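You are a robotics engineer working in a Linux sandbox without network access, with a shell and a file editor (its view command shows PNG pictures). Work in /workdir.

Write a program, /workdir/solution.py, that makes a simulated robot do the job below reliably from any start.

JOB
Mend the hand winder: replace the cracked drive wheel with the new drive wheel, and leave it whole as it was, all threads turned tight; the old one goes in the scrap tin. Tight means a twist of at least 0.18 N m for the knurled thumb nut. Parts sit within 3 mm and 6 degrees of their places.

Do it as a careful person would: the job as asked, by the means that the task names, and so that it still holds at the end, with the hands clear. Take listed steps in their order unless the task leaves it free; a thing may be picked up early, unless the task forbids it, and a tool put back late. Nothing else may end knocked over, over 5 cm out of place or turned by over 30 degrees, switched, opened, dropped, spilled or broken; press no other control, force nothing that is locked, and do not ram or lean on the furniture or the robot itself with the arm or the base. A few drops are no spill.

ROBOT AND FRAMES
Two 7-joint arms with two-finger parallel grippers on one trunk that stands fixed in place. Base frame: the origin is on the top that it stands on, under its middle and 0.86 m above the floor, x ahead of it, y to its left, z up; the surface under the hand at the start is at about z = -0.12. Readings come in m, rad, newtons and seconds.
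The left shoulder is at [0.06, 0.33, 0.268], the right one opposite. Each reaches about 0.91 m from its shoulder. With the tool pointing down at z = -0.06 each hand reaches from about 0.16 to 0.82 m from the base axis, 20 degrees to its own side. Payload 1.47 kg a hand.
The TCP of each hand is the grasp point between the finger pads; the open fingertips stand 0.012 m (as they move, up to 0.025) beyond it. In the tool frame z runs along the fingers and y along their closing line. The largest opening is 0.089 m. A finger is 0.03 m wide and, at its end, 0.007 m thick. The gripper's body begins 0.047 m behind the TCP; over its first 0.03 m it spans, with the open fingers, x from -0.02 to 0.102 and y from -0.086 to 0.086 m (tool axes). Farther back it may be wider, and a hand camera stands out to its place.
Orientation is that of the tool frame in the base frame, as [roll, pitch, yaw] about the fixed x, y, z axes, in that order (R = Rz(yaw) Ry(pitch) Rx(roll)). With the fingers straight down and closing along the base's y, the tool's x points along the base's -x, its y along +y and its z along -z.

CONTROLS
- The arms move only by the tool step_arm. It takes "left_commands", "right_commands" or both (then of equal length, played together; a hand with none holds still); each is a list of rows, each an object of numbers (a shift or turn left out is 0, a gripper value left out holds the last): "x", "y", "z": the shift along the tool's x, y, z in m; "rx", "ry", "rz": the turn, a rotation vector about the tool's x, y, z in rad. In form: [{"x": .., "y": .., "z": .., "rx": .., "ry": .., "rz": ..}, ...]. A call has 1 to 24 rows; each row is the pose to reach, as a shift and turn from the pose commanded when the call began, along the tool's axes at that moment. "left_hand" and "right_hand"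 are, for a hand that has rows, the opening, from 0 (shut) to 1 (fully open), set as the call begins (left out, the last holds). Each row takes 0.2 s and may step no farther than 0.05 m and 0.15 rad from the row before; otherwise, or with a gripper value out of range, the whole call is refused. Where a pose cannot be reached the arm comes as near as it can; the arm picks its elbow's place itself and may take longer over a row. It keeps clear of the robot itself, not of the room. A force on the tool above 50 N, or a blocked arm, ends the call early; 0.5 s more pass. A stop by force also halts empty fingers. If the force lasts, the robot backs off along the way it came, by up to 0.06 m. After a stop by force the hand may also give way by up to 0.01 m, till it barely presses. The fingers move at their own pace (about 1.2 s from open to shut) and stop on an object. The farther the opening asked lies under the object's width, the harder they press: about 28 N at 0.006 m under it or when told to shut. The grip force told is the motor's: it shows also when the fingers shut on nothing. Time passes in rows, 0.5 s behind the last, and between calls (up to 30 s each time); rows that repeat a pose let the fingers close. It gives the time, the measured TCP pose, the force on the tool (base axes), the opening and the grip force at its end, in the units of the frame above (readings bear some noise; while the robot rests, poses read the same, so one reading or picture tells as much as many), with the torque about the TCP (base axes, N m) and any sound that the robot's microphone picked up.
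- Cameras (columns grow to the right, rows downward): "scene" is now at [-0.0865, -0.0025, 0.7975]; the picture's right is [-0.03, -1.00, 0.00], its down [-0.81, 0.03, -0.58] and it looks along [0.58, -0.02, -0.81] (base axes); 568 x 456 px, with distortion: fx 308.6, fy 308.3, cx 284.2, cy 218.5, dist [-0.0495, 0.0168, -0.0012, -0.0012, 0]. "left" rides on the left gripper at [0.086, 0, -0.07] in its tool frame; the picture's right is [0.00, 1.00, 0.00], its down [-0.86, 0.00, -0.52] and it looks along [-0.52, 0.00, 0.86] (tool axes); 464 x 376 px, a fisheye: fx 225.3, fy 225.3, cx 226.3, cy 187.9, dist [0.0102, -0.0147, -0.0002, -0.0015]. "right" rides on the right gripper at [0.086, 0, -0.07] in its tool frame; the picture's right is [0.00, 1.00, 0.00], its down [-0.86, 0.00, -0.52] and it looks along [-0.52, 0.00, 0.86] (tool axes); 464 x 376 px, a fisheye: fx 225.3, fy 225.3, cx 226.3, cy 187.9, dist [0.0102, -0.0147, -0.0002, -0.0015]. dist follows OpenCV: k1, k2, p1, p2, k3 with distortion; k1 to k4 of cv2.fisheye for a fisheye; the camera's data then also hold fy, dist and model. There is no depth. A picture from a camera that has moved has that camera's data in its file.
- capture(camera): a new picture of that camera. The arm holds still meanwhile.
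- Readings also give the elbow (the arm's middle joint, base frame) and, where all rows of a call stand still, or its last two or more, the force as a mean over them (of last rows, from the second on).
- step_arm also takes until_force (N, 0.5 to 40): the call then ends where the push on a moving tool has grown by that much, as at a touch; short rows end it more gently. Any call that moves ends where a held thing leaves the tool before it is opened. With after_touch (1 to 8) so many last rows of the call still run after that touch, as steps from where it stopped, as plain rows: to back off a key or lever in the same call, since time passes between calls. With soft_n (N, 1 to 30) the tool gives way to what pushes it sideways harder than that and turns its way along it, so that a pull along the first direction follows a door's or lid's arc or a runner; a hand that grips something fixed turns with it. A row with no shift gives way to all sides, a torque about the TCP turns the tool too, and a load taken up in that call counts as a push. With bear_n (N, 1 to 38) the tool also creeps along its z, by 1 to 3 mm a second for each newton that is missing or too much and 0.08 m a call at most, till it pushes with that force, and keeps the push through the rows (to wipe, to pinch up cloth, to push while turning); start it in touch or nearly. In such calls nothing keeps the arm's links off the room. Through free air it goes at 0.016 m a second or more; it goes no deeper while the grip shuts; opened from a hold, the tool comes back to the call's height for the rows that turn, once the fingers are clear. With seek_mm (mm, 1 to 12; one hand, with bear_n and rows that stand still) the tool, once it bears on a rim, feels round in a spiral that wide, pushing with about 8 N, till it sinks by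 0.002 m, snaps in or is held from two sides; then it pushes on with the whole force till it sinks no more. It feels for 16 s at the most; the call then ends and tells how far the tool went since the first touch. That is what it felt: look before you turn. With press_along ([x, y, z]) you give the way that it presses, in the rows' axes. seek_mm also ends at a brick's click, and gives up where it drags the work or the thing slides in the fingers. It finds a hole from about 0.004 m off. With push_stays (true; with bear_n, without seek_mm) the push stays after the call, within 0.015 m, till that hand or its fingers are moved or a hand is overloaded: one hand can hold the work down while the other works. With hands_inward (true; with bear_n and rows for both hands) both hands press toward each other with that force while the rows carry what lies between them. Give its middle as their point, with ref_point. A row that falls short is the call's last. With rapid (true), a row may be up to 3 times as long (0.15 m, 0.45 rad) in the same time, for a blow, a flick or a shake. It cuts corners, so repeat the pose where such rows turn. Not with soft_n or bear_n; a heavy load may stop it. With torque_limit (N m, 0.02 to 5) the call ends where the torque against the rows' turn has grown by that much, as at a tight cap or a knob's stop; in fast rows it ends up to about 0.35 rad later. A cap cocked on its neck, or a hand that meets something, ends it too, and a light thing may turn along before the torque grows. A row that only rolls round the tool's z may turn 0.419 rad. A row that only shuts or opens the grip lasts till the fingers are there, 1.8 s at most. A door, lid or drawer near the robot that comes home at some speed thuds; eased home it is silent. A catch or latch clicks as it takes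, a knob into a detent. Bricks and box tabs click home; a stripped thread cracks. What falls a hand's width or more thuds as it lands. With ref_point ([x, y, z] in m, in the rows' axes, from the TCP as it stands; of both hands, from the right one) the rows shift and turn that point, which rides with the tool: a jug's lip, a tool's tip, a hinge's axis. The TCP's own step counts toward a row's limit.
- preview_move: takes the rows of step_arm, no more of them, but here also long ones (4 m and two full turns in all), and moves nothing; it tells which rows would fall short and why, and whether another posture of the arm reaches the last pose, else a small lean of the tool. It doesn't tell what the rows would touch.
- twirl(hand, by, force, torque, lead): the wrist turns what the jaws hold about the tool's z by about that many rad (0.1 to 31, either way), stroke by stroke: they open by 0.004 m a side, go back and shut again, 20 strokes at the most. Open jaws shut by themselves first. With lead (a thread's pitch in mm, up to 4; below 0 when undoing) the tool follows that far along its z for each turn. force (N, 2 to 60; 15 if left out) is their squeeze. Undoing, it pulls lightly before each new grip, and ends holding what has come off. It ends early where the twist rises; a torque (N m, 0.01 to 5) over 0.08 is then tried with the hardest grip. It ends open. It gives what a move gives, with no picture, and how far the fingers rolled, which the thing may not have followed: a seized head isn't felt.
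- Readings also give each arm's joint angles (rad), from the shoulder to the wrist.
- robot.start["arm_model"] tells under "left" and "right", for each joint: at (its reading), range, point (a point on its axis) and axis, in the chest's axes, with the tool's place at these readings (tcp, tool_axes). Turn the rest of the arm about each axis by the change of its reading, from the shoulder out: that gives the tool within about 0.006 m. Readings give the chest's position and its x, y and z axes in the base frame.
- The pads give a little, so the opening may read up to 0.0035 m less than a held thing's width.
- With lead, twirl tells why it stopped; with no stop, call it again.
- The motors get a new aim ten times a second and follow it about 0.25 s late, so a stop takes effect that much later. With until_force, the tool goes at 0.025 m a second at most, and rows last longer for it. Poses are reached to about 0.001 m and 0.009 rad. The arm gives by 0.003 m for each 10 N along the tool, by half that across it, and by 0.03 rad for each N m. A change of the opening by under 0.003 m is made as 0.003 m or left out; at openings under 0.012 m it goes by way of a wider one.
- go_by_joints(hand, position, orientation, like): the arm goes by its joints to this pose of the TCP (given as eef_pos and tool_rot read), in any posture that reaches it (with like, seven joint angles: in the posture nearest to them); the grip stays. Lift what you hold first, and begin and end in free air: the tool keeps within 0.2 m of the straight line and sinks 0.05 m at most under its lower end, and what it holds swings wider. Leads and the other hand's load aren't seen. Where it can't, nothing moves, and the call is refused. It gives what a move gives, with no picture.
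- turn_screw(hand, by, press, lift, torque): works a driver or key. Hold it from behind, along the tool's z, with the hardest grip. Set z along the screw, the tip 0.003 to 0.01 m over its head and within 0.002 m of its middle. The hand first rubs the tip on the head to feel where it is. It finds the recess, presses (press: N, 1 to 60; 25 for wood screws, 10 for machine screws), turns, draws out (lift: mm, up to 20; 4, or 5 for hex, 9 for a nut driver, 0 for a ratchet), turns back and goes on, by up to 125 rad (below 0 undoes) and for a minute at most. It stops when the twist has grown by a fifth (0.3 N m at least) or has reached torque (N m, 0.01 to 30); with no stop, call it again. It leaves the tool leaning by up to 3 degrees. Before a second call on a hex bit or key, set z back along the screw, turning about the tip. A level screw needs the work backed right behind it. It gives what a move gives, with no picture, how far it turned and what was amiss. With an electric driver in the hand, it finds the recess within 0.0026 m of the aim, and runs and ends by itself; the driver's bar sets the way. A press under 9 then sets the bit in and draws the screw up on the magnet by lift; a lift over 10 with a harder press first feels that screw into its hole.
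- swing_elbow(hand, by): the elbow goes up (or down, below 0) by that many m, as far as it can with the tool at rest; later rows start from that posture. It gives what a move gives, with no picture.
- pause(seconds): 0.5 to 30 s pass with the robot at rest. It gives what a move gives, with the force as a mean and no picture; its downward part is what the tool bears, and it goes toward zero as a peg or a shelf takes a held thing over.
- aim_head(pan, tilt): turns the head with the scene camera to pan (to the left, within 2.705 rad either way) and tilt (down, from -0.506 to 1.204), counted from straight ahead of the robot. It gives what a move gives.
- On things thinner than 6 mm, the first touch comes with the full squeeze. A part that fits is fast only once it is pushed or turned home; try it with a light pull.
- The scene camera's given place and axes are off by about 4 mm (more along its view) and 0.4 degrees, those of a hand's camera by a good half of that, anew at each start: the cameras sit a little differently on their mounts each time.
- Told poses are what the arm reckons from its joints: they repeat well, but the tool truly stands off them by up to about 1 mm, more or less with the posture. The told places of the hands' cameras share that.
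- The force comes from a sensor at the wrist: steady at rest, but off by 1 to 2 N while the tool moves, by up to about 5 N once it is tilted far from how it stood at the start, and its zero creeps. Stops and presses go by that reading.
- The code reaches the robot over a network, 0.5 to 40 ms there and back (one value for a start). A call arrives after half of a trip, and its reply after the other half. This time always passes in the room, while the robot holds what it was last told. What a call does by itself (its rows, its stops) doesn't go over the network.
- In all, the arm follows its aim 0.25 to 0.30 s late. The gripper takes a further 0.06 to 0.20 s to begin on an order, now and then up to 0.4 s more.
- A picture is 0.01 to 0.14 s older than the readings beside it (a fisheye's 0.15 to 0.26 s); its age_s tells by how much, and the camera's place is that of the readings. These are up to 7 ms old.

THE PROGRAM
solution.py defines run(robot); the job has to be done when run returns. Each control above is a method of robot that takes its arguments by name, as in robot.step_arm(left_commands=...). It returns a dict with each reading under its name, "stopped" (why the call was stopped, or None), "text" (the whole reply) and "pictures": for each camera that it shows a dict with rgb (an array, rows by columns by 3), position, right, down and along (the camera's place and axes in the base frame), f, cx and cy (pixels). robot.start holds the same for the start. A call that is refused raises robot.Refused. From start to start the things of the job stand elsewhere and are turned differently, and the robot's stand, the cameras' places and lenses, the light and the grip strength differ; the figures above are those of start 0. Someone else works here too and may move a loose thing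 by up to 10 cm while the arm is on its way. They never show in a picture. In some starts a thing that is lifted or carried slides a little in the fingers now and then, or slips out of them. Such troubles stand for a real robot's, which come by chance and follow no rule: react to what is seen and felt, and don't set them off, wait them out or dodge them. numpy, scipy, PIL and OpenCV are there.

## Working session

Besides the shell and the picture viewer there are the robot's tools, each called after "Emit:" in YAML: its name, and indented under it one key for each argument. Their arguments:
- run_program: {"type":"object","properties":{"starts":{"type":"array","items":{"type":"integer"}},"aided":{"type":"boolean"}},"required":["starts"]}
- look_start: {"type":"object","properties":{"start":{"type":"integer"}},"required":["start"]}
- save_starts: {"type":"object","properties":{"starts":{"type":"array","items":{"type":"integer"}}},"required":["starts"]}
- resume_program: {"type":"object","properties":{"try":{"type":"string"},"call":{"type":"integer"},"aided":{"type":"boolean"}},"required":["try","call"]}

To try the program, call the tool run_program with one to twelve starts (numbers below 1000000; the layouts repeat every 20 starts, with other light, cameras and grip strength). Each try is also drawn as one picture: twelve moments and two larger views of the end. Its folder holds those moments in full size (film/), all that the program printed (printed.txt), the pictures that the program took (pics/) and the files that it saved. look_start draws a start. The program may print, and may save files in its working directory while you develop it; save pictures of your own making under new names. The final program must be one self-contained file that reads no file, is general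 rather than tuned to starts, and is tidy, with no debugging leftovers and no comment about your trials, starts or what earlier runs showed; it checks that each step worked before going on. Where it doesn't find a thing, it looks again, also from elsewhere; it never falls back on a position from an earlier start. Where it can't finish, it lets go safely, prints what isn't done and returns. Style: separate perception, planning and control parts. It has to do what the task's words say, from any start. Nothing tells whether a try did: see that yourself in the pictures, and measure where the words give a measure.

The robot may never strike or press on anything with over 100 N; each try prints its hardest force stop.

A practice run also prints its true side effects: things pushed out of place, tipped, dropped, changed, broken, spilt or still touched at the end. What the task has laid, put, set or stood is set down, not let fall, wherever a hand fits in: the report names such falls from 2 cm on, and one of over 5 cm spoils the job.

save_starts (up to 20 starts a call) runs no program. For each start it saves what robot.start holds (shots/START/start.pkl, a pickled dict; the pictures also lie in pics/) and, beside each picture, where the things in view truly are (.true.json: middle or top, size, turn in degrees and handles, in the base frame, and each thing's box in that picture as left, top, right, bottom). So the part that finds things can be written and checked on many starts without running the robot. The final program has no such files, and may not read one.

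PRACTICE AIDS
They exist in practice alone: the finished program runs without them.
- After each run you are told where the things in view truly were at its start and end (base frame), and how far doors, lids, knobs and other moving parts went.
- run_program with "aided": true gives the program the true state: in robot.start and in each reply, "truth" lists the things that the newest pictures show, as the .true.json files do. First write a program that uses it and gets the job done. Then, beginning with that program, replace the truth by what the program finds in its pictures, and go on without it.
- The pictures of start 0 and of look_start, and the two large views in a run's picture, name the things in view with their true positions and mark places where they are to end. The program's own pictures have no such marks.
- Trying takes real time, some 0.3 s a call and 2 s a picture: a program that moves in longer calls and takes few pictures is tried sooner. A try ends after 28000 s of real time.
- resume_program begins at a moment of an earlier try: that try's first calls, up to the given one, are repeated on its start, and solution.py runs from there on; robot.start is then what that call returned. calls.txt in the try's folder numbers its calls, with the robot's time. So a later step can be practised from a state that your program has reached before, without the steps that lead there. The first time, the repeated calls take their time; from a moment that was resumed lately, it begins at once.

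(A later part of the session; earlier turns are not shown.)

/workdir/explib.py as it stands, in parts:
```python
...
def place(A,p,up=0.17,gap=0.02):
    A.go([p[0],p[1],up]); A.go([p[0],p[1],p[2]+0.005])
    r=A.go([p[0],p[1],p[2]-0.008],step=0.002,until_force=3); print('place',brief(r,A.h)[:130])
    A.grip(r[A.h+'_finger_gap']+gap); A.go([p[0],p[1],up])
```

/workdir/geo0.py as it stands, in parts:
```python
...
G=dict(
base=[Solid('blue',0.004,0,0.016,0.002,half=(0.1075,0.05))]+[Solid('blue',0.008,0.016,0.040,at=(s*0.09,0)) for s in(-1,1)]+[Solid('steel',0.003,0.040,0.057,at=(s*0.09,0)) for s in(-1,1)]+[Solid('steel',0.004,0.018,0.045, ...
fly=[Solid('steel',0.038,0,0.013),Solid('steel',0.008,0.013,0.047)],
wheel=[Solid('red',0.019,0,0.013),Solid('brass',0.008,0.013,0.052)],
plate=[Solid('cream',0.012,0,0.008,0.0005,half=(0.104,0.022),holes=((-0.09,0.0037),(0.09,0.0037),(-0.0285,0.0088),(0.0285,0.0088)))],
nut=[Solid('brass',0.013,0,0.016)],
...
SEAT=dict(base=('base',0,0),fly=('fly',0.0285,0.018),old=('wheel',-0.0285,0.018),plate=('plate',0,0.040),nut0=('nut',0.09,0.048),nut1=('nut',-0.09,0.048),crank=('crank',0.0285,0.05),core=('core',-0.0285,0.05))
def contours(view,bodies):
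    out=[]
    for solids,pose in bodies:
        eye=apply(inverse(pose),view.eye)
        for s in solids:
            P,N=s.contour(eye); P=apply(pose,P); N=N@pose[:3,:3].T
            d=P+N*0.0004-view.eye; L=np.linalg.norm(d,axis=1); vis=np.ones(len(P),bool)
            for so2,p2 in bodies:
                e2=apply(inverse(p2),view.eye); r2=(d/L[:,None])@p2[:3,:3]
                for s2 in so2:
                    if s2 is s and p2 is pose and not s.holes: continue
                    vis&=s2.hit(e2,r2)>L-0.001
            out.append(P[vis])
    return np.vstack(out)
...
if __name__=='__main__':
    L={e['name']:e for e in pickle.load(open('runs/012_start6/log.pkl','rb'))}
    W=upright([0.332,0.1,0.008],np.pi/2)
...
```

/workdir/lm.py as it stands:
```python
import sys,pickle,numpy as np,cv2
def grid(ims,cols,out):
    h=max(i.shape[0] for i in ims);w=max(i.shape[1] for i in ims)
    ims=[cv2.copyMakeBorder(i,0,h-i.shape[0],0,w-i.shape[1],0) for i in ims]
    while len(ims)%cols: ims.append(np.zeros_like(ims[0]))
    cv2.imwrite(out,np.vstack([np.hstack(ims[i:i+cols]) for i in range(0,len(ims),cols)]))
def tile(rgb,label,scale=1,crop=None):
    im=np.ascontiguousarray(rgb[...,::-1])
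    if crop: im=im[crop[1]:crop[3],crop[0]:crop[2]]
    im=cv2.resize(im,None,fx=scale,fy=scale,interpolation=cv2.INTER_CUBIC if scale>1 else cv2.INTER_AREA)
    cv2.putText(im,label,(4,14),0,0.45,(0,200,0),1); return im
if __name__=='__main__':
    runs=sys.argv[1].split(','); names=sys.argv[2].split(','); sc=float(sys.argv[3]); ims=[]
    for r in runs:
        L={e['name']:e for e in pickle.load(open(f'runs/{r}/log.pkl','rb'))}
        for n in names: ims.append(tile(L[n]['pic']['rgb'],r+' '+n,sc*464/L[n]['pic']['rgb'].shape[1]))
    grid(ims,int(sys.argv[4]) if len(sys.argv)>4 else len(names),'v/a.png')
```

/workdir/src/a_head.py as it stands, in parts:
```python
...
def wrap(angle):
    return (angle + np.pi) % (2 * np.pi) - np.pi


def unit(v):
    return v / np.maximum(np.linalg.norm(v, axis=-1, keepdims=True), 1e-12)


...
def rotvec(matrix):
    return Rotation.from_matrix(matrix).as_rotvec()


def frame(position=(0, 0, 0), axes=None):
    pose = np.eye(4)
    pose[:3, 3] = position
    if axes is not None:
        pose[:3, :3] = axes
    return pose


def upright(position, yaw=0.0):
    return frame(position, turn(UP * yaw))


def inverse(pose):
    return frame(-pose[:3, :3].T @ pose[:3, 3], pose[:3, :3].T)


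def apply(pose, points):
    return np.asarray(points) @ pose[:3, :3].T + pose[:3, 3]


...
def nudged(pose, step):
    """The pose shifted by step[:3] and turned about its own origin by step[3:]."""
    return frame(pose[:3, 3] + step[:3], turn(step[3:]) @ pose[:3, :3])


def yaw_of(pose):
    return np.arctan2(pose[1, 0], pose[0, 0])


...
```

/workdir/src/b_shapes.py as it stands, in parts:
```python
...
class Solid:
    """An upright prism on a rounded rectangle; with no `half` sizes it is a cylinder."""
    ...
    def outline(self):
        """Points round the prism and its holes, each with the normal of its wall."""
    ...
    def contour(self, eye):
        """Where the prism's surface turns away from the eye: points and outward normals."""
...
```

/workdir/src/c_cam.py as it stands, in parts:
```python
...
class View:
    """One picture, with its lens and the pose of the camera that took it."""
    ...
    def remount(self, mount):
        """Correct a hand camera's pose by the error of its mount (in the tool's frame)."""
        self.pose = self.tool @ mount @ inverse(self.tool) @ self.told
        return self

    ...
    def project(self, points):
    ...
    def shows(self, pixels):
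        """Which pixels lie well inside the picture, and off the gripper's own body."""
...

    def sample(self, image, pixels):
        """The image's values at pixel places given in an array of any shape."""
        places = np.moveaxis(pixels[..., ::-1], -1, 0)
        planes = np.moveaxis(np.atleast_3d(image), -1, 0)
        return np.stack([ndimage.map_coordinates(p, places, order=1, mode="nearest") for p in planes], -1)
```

View /workdir/v/a.png

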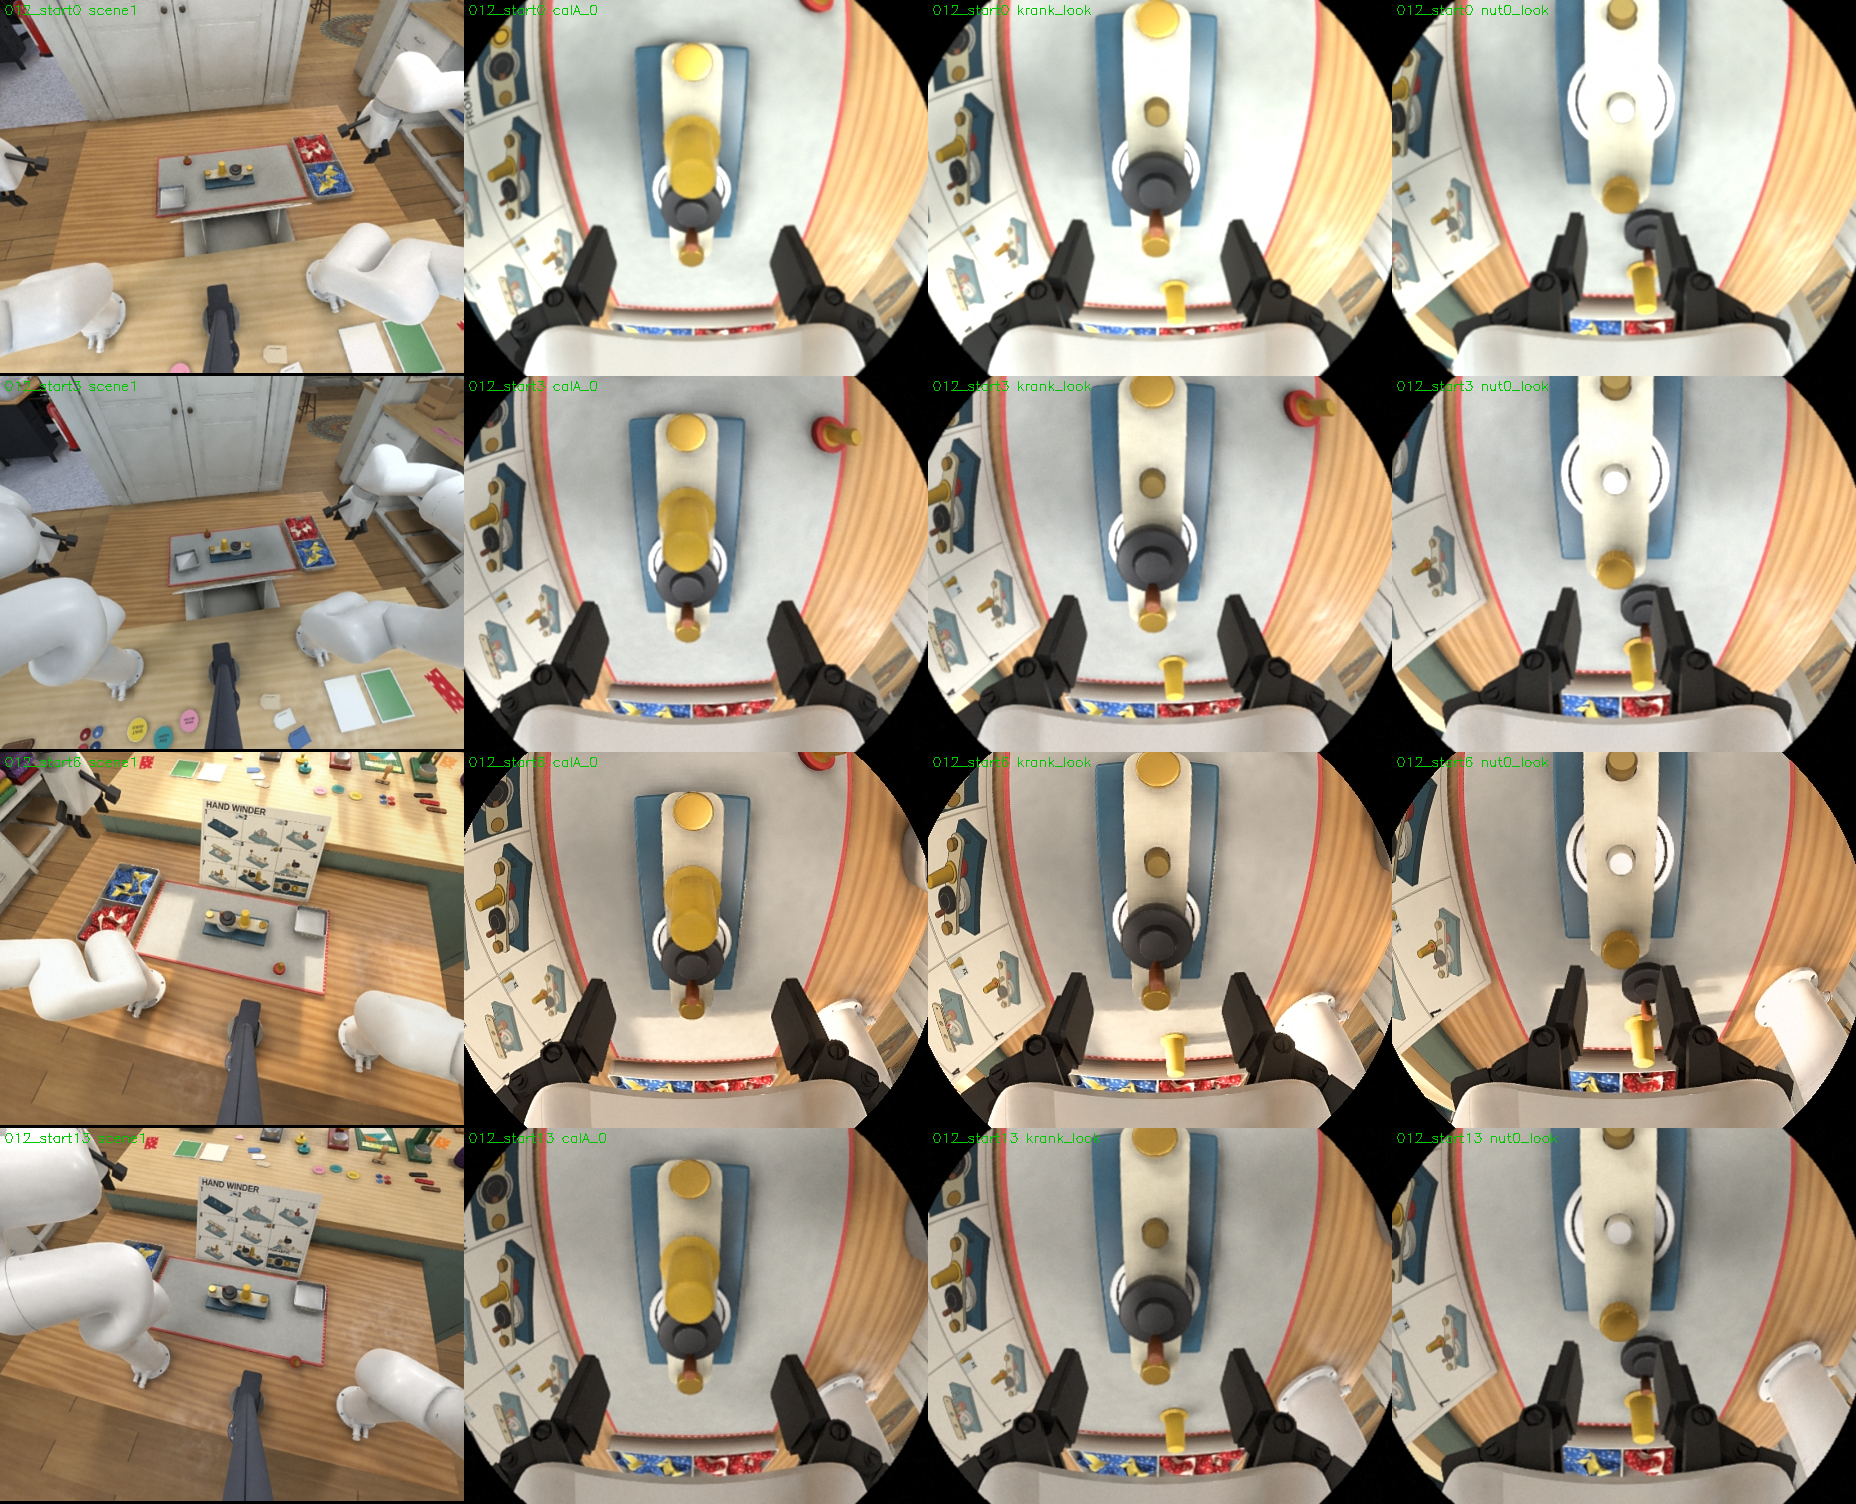

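```bash
cd /workdir; cat > src/d_fit.py <<'E'


@dataclass
class Body:
    """Rigidly joined solids at a pose, which a fit may change by about `slack`."""
    solids: list
    pose: np.ndarray
    slack: tuple = None    # shifts along and turns about the base's axes; None if it only hides
    support: float = 0.0   # share of its outline that the last fit found in the pictures


def outline_seen(view, body, others):
    """The points of a body's outline that nothing hides, with their normals (body frame)."""
    eye = apply(inverse(body.pose), view.eye)
    contours = [solid.contour(eye) for solid in body.solids]
    points, normals = (np.vstack(part) for part in zip(*contours))
    sight = apply(body.pose, points + 0.0005 * normals) - view.eye
    distance = np.linalg.norm(sight, axis=1)
    seen = view.shows(view.project(view.eye + sight))
    for other in [body, *others, *view.fingers()]:
        eye = apply(inverse(other.pose), view.eye)
        for solid in other.solids:
            seen &= solid.hit(eye, unit(sight) @ other.pose[:3, :3]) > distance - 0.002
    return points[seen], normals[seen]


def in_picture(view, pose, points, normals):
    """Outline points as pixels, with the direction across the outline in the picture."""
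    pixels = view.project(apply(pose, points))
    return pixels, unit(view.project(apply(pose, points + 0.0002 * normals)) - pixels)


def nearest_edges(view, pixels, across, reach):
    """For each pixel the offset to the likeliest colour edge across it, and its clearness."""
    step = 0.5
    offsets = np.arange(-reach - 2, reach + 2.1, step)
    profile = view.sample(view.rgb, pixels[:, None] + offsets[:, None] * across[:, None])
    slope = np.linalg.norm(ndimage.gaussian_filter1d(profile, 1.2, axis=1, order=1), axis=2) / step
    before, here, after = slope[:, :-2], slope[:, 1:-1], slope[:, 2:]
    peak = (here >= before) & (here > after) & (np.abs(offsets[1:-1]) <= reach)
    merit = peak * np.sqrt(here) * np.exp(-(offsets[1:-1] / reach) ** 2)
    best = np.arange(len(pixels)), merit.argmax(axis=1)
    between = 0.5 * (before - after)[best] / np.minimum((before - 2 * here + after)[best], -1e-6)
    clearness = peak[best] * np.clip((here[best] - 4) / 16, 0, 1)
    return offsets[1:-1][best[1]] + step * np.clip(between, -1, 1), clearness
E
python3 - <<'E'
import re
s=open('/workdir/src/c_cam.py').read()
s=s.replace('''    def sample(self''','''    def fingers(self):
        """The hand's own fingers, as bodies that hide things from its camera."""
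        return [] if self.tool is None else [Body(finger_solids(self.gap), self.tool)]

    def sample(self''')
open('/workdir/src/c_cam.py','w').write(s)
E
cat > dev.py <<'E'
import pickle,glob,os,sys
for f in sorted(glob.glob('/workdir/src/[a-x]_*.py')): exec(compile(open(f).read(),f,'exec'))
from lm import grid,tile
np.set_printoptions(precision=3,suppress=True,linewidth=170)
def load(run): return {e['name']:e for e in pickle.load(open(f'/workdir/runs/{run}/log.pkl','rb'))}
def view_of(e): return View(e['pic'],frame(e['p'],e['R']),e['gap']) if e['cam']!='scene' else View(e['pic'])
def view_pkl(fn):
    r=pickle.load(open(fn,'rb')); cam=list(r['pictures'])[0]
    return View(r['pictures'][cam],frame(r[cam+'_eef_pos'],Rotation.from_euler('xyz',r[cam+'_tool_rot']).as_matrix()),r[cam+'_finger_gap'])
def dots(im,px,crop,sc,col=(255,0,255),r=12):
    for u in px:
        q=(u-crop[:2]+0.5)*sc-0.5
        if np.all(np.abs(q)<5000): cv2.circle(im,(int(q[0]*16),int(q[1]*16)),r,col,-1,cv2.LINE_AA,4)
def draw(view,bodies,sc=3,crop=(90,10,370,290),label='',gain=1):
    im=tile(np.clip(view.rgb*gain,0,255).astype(np.uint8),label,sc,crop); crop=crop or (0,0)
    for b in bodies:
        P,N=outline_seen(view,b,[o for o in bodies if o is not b])
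        dots(im,view.project(apply(b.pose,P)),crop,sc)
    return im
E
cat > t1.py <<'E'
exec(open('dev.py').read())
def tip(g): return np.interp(g,[0,0.026,0.044,0.054,0.07,0.0888],[0.0243,0.0248,0.0234,0.022,0.0185,0.012])
def finger_solids(g):
    t=tip(g)
    return [s for k in (-1,1) for s in (Solid('',0.001,t-0.045,t,0,at=(0,k*(g/2+0.0045)),half=(0.015,0.0045)),Solid('',0.001,-0.07,t-0.04,0,at=(0,k*(g/2+0.018)),half=(0.017,0.018)))]
L=load('012_start0'); ims=[]
for n in ['calA_0','shut','core_grip','krank_grip','krank_look','wheel_grip']:
    v=view_of(L[n]); crop=(40,120,420,376); im=tile((255*(v.rgb/255)**0.5).astype(np.uint8),n,2.4,crop)
    for s in finger_solids(v.gap):
        P,N=s.contour(apply(inverse(v.tool),v.eye)); dots(im,v.project(apply(v.tool,P)),crop,2.4)
        xy=s.outline()[0]
    ims.append(im)
grid(ims,2,'v/a.png')
E
python3 t1.py
```

```text
(no output)
```

View /workdir/v/a.png

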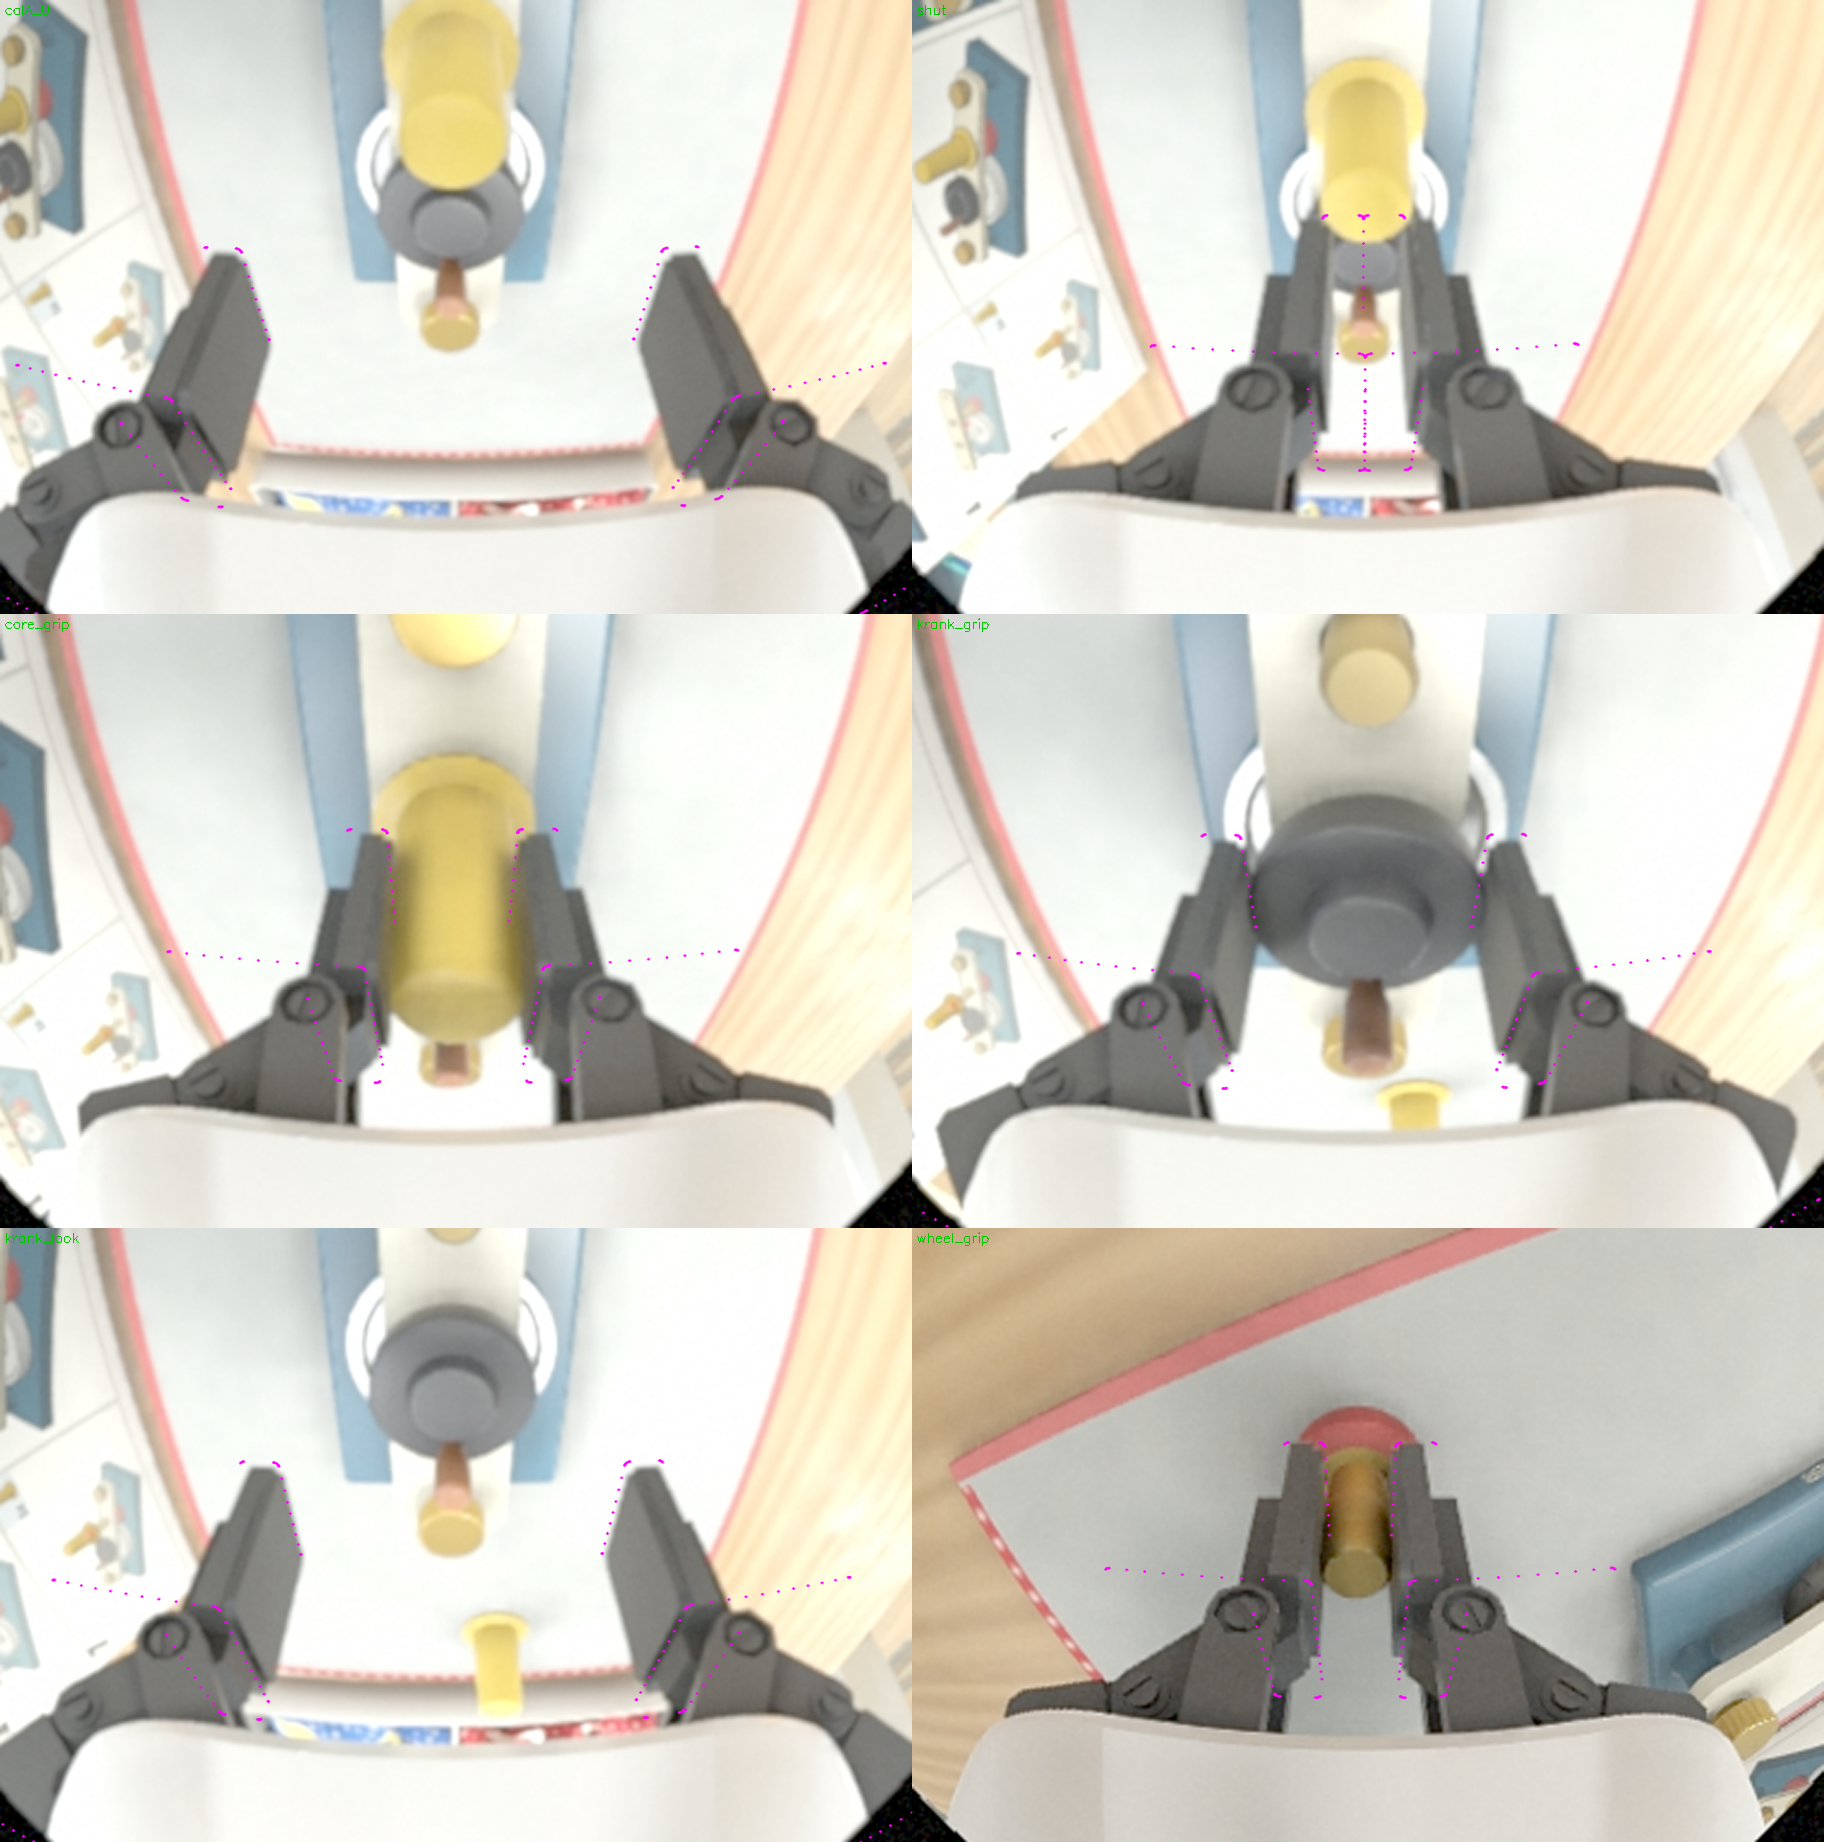

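```bash
cd /workdir; python3 - <<'E'
s=open('/workdir/src/c_cam.py').read()
s=s.replace('''        """Correct a hand camera's pose by the error of its mount (in the tool's frame)."""
        self.pose = self.tool @ mount @ inverse(self.tool) @ self.told
''','''        """Correct a hand camera's pose by its mount's error: a shift and turn in tool axes."""
        self.pose = nudged(self.told, (mount.reshape(2, 3) @ self.tool[:3, :3].T).ravel())
''')
open('/workdir/src/c_cam.py','w').write(s)
E
cat >> src/b_shapes.py <<'E'


def fingertip(gap):
    """How far the fingertips stand beyond the TCP at this opening."""
    return np.interp(gap, [0, 0.026, 0.044, 0.054, 0.07, 0.089],
                     [0.0243, 0.0248, 0.0234, 0.022, 0.0185, 0.012])


def finger_solids(gap):
    """Both fingers in the tool's frame: the thin ends, the thicker middles, the linkages."""
    tip = fingertip(gap)
    return [Solid("black", 0.001, back, front, at=(0, side * (gap + thick - 0.002) / 2),
                  half=(0.016, thick / 2))
            for side in (-1, 1)
            for thick, back, front in ((0.010, tip - 0.02, tip + 0.001),
                                       (0.017, tip - 0.04, tip - 0.016), (0.05, -0.07, tip - 0.038))]
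E
cat >> src/d_fit.py <<'E'


def edge_offsets(view, body, others, reach):
    """Outline points in the base frame, how a shift of each shows, and where its edge lies."""
    points, normals = outline_seen(view, body, others)
    pixels, across = in_picture(view, body.pose, points, normals)
    points = apply(body.pose, points)
    effect = np.stack([np.sum((view.project(points + 1e-5 * axis) - pixels) * across, axis=1) / 1e-5
                       for axis in np.eye(3)], axis=1)
    return (points, effect, *nearest_edges(view, pixels, across, reach))


MOUNT_SLACK = np.array([0.002] * 3 + [0.004] * 3)


def fit(views, bodies, reaches=(5, 4, 3, 2, 2), mount=None):
    """Move the bodies till their outlines lie on the pictures' edges.

    With `mount` the error of the camera's mount is fitted too, in place.
    """
    free = [b for b in bodies if b.slack is not None]
    slack = np.maximum(np.concatenate([b.slack for b in free] + [MOUNT_SLACK]), 1e-7)
    change = np.concatenate([np.zeros(6 * len(free)), np.zeros(6) if mount is None else mount])
    for reach in reaches:
        rows, offsets, clearness, owner = [], [], [], []
        for view in views:
            for k, body in enumerate(free):
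                points, effect, offset, clear = edge_offsets(
                    view, body, [b for b in bodies if b is not body], reach)
                row = np.zeros((len(points), len(slack)))
                row[:, 6 * k:6 * k + 6] = np.c_[effect, np.cross(points - body.pose[:3, 3], effect)]
                if mount is not None:
                    axes = view.tool[:3, :3]
                    row[:, -6:] = -np.c_[effect @ axes, np.cross(points - view.eye, effect) @ axes]
                for pile, more in zip((rows, offsets, clearness, owner),
                                      (row, offset, clear, np.full(len(points), k))):
                    pile.append(more)
        rows, offsets, clearness, owner = map(np.concatenate, (rows, offsets, clearness, owner))
        step = np.zeros(len(slack))
        for width in (reach, reach / 2, reach / 4):
            weight = 0.5 * clearness / (1 + ((offsets - rows @ step) / width) ** 2) ** 2
            step = np.linalg.solve((rows.T * weight) @ rows + np.diag(slack ** -2),
                                   (rows.T * weight) @ offsets - change / slack ** 2)
        change += step
        found = (clearness > 0.2) & (np.abs(offsets - rows @ step) < 1.0)
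        for k, body in enumerate(free):
            body.pose = nudged(body.pose, step[6 * k:6 * k + 6])
            body.support = found[owner == k].sum() / max(np.sum(owner == k), 15)
        if mount is not None:
            mount += step[-6:]
            for view in views:
                view.remount(mount)
E
cat > t2.py <<'E'
exec(open('dev.py').read())
import time
from dataclasses import replace
src=open('geo0.py').read(); exec(src[src.index('G=dict'):src.index('def contours')])
def mounted(solids,u,z): return [replace(s,bottom=s.bottom+z,top=s.top+z,at=(s.at[0]+u,s.at[1])) for s in solids]
WS=[s for k,u,z in SEAT.values() for s in mounted(G[k],u,z)]
ims=[]
for run,W in [('012_start0',upright([0.568,-0.1,-0.112],-np.pi/2)),('012_start3',upright([0.568,-0.1,-0.112],-np.pi/2)),('012_start6',upright([0.332,0.1,0.008],np.pi/2)),('012_start13',upright([0.332,0.1,0.008],np.pi/2))]:
    L=load(run)
    for tag in 'AB':
        vs=[view_of(L[f'cal{tag}_{n}']) for n in ['hi','0','r0','r1','r2','r3']]
        b=Body(WS,W,(0.003,0.003,0.0,0.005,0.005,0.01)); m=np.zeros(6); t=time.time()
        fit(vs,[b],(6,5,4,3,2,2),m)
        print(run,tag,'mount',m*1e3,'dW',(b.pose[:3,3]-W[:3,3])*1e3,rotvec(b.pose[:3,:3]@W[:3,:3].T)*1e3,round(b.support,2),round(time.time()-t,1))
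        for v in vs:
            c=Body(WS,b.pose,(0.003,0.003,0.003,0,0,0.01)); fit([v],[c],(2,2,2)); print('     ',(c.pose[:3,3]-b.pose[:3,3])*1e3,round(wrap(yaw_of(c.pose)-yaw_of(b.pose))*1e3,1),round(c.support,2))
        if tag=='A': ims.append(draw(vs[4],[b],3))
grid(ims,2,'v/a.png')
E
python3 t2.py; grep -h "touch core" runs/012_start*/printed.txt
```

```text
012_start0 A mount [ 1.89  -0.859 -2.265  1.943 -2.509 -0.24 ] dW [-0.948 -0.212 -0.   ] [ 3.715  2.524 -3.328] 0.65 0.9
      [0.012 0.345 0.421] 0.3 0.74
      [-0.169  0.139 -0.282] -0.2 0.68
      [-0.009  0.003 -1.001] 4.7 0.67
      [-0.031 -0.041 -0.308] -1.7 0.68
      [0.291 0.256 0.498] -1.8 0.62
      [ 0.184 -0.241  0.474] 0.8 0.63
012_start0 B mount [ 0.405  2.86  -3.35   9.564  1.977 -1.904] dW [-0.25   0.317 -0.   ] [-0.286  3.619 -6.05 ] 0.49 0.8
      [0.334 0.032 0.92 ] 1.0 0.61
      [-0.874  0.34  -1.752] 1.4 0.59
      [ 0.205 -0.095 -0.127] 2.4 0.44
      [-0.035 -0.247  0.298] -0.2 0.51
      [-0.338 -0.103 -0.813] 0.3 0.42
      [ 0.061 -0.171 -0.369] -1.5 0.6
012_start3 A mount [-2.037  0.929  0.843 -6.014 -0.766 -0.66 ] dW [-0.975  1.146  0.   ] [ 0.521  8.233 -2.223] 0.62 0.9
      [-0.136 -0.175  0.388] 1.3 0.76
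      [-0.541  0.149 -0.45 ] 0.8 0.7
      [-0.207  0.118 -1.146] 2.2 0.71
      [-0.011  0.579 -0.631] 0.3 0.7
      [0.925 0.257 1.532] 4.2 0.67
      [ 0.474 -0.784  0.179] 0.3 0.6
012_start3 B mount [ 1.396 -0.409  0.118 -2.534 -5.176 -0.573] dW [-0.696  1.08   0.   ] [ 0.699 -0.244 -4.702] 0.52 0.9
      [0.004 0.353 0.016] 0.6 0.65
      [-0.182  0.255 -0.289] 0.6 0.62
      [ 0.043  0.008 -1.108] 6.1 0.47
      [ 0.224 -1.073  0.488] -3.2 0.54
      [-0.591 -0.155 -0.192] 0.3 0.45
      [0.307 0.851 0.693] -1.8 0.5
012_start6 A mount [ 0.106 -1.837 -0.25  -1.886 -0.155 -0.018] dW [-0.029  0.393 -0.   ] [ 2.543  1.264 -4.039] 0.69 0.8
      [ 0.08  -0.374 -0.015] 1.2 0.78
      [ 0.102 -0.847 -0.055] 1.0 0.73
      [ 0.199  0.235 -0.198] 0.4 0.62
      [-0.06  -0.262 -0.2  ] -1.3 0.71
      [-0.217  0.168  0.429] -1.4 0.7
      [ 0.021  0.071 -0.668] -2.5 0.73
012_start6 B mount [ 1.083 -1.143 -2.444 -9.495 -1.723  0.805] dW [-0.779 -0.93  -0.   ] [1.943 1.662 1.96 ] 0.49 0.8
      [ 0.711 -0.083 -0.439] 0.7 0.6
      [-0.052  0.506  0.075] 2.4 0.59
      [-0.326 -0.297 -0.682] 0.6 0.57
      [-0.576 -0.279 -0.544] -4.7 0.47
      [ 0.15   0.209 -0.678] -0.2 0.54
      [ 0.125  0.072 -0.111] -1.6 0.37
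012_start13 A mount [-1.982  0.348  3.419  0.087 -2.188 -0.255] dW [ 0.099 -1.824  0.   ] [-8.304 -5.449 -0.802] 0.66 0.9
      [ 0.026 -0.406  0.016] -1.3 0.77
      [ 0.115 -0.468  0.32 ] 1.3 0.72
      [-0.127  0.425  0.246] 2.5 0.69
      [ 0.239 -0.294  0.979] -0.4 0.65
      [-0.09   0.024 -0.244] -0.6 0.73
      [ 0.475  0.016 -0.84 ] -3.5 0.64
012_start13 B mount [ 0.992 -0.099 -1.119  2.573  0.075 -0.057] dW [-0.893  0.799 -0.   ] [-0.121  0.145 -0.511] 0.52 0.9
      [-0.069 -0.012  0.178] -1.2 0.62
      [-0.125 -0.093 -0.01 ] -1.4 0.6
      [ 0.241 -0.017 -0.438] 2.5 0.53
      [ 0.483 -0.421  0.656] 2.4 0.48
      [-0.104  0.061 -0.384] -1.1 0.53
      [-0.053  0.175  0.268] 0.4 0.39
touch core [0.0003 0.0289 0.1362] [0.4, 0.1, 0.3]
touch core [-1.00e-04 -2.83e-02  1.36e-01] [-0.1, -0.1, 0.5]
touch core [-0.0003  0.0288  0.1361] [0.2, -0.1, 0.7]
touch core [ 1.000e-04 -2.900e-02  1.368e-01] [0.3, 0.0, 0.5]
```

View /workdir/v/a.png

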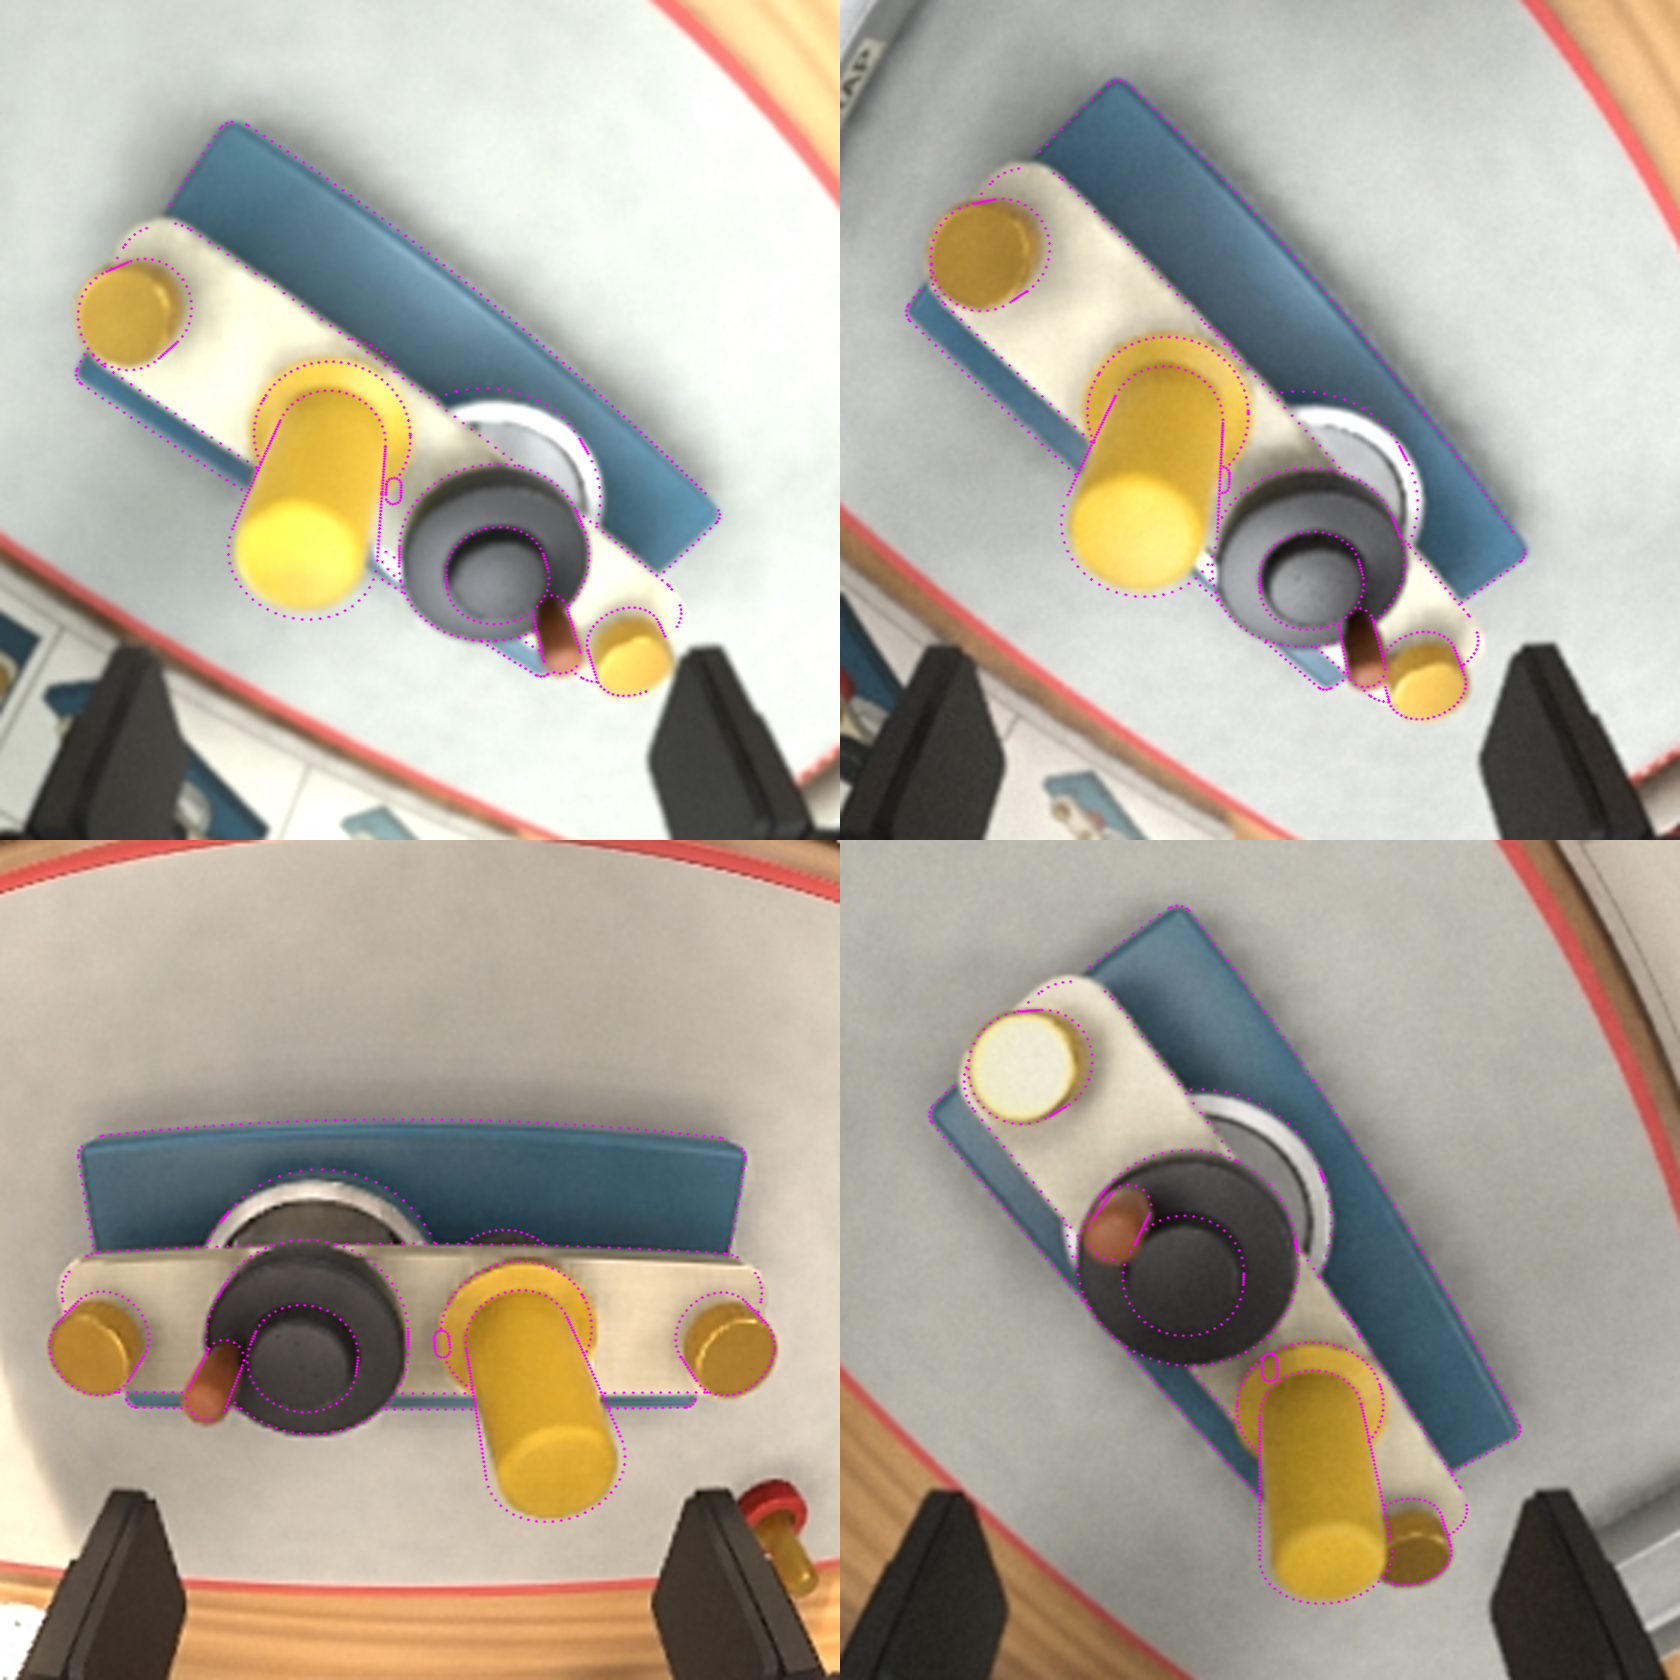

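```bash
cd /workdir; cat > t3.py <<'E'
exec(open('dev.py').read())
def zoom(v,X,r=0.035,label='',size=420,gam=0.8):
    c=v.project(np.array(X)); d=np.linalg.norm(np.array(X)-v.eye); h=int(r/d*v.focal[0])
    crop=[max(0,int(c[0]-h)),max(0,int(c[1]-h)),int(c[0]+h),int(c[1]+h)]
    return tile((255*(v.rgb/255)**gam).astype(np.uint8),label,size/(2*h),crop)
if __name__=='__main__':
    ims=[]
    L=load('012_start6'); W=upright([0.332,0.1,0.008],np.pi/2)
    for n in ['calA_r0','calA_r1','calA_r2','calA_r3']:
        ims.append(zoom(view_of(L[n]),apply(W,[-0.0285,0,0.07]),0.045,n))
    for n in ['nut0_look','nut0_at','nut1_look','nut1_at']:
        ims.append(zoom(view_of(L[n]),apply(W,[0.09 if '0' in n else -0.09,0,0.055]),0.025,n))
    for n in ['wheel_over','wheel_left','tin','wheel_up']:
        ims.append(zoom(view_of(L[n]),apply(W,[0,0,0.04]),0.11,n))
    L=load('012_start0'); W=upright([0.568,-0.1,-0.112],-np.pi/2)
    for n in ['wheel_grip','wheel_over','wheel_left','tin']:
        ims.append(zoom(view_of(L[n]),apply(W,[-0.03,0,0.04]),0.09,n))
    grid(ims,4,'v/a.png')
E
python3 t3.py; ls runs/003_start2 runs/005_start2 runs/010_start2 runs/011_start2
```

```text
runs/003_start2:
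calls.txt
film
film.png
leaf0.pkl
leaf1.pkl
leaf2.pkl
leaf3.pkl
leaf4.pkl
n0.pkl
n1.pkl
n2.pkl
n3.pkl
pics
printed.txt
solution.py
w0.pkl
w1.pkl
w2.pkl
w3.pkl

runs/005_start2:
bare.pkl
calls.txt
core_u.pkl
crank_u.pkl
film
film.png
k0.pkl
k1.pkl
k2.pkl
k3.pkl
n1.pkl
n2.pkl
nocore.pkl
pics
printed.txt
solution.py

runs/010_start2:
b0.pkl
b1.pkl
b2.pkl
calls.txt
film
film.png
nut_u.pkl
nw.pkl
o0.pkl
o1.pkl
o2.pkl
old_u.pkl
p0.pkl
p1.pkl
p2.pkl
p3.pkl
pics
plate_u.pkl
printed.txt
solution.py
stud.pkl

runs/011_start2:
a0.pkl
a1.pkl
a10.pkl
a11.pkl
a2.pkl
a3.pkl
a4.pkl
a5.pkl
a6.pkl
a7.pkl
a8.pkl
a9.pkl
calls.txt
film
film.png
pics
printed.txt
solution.py
```

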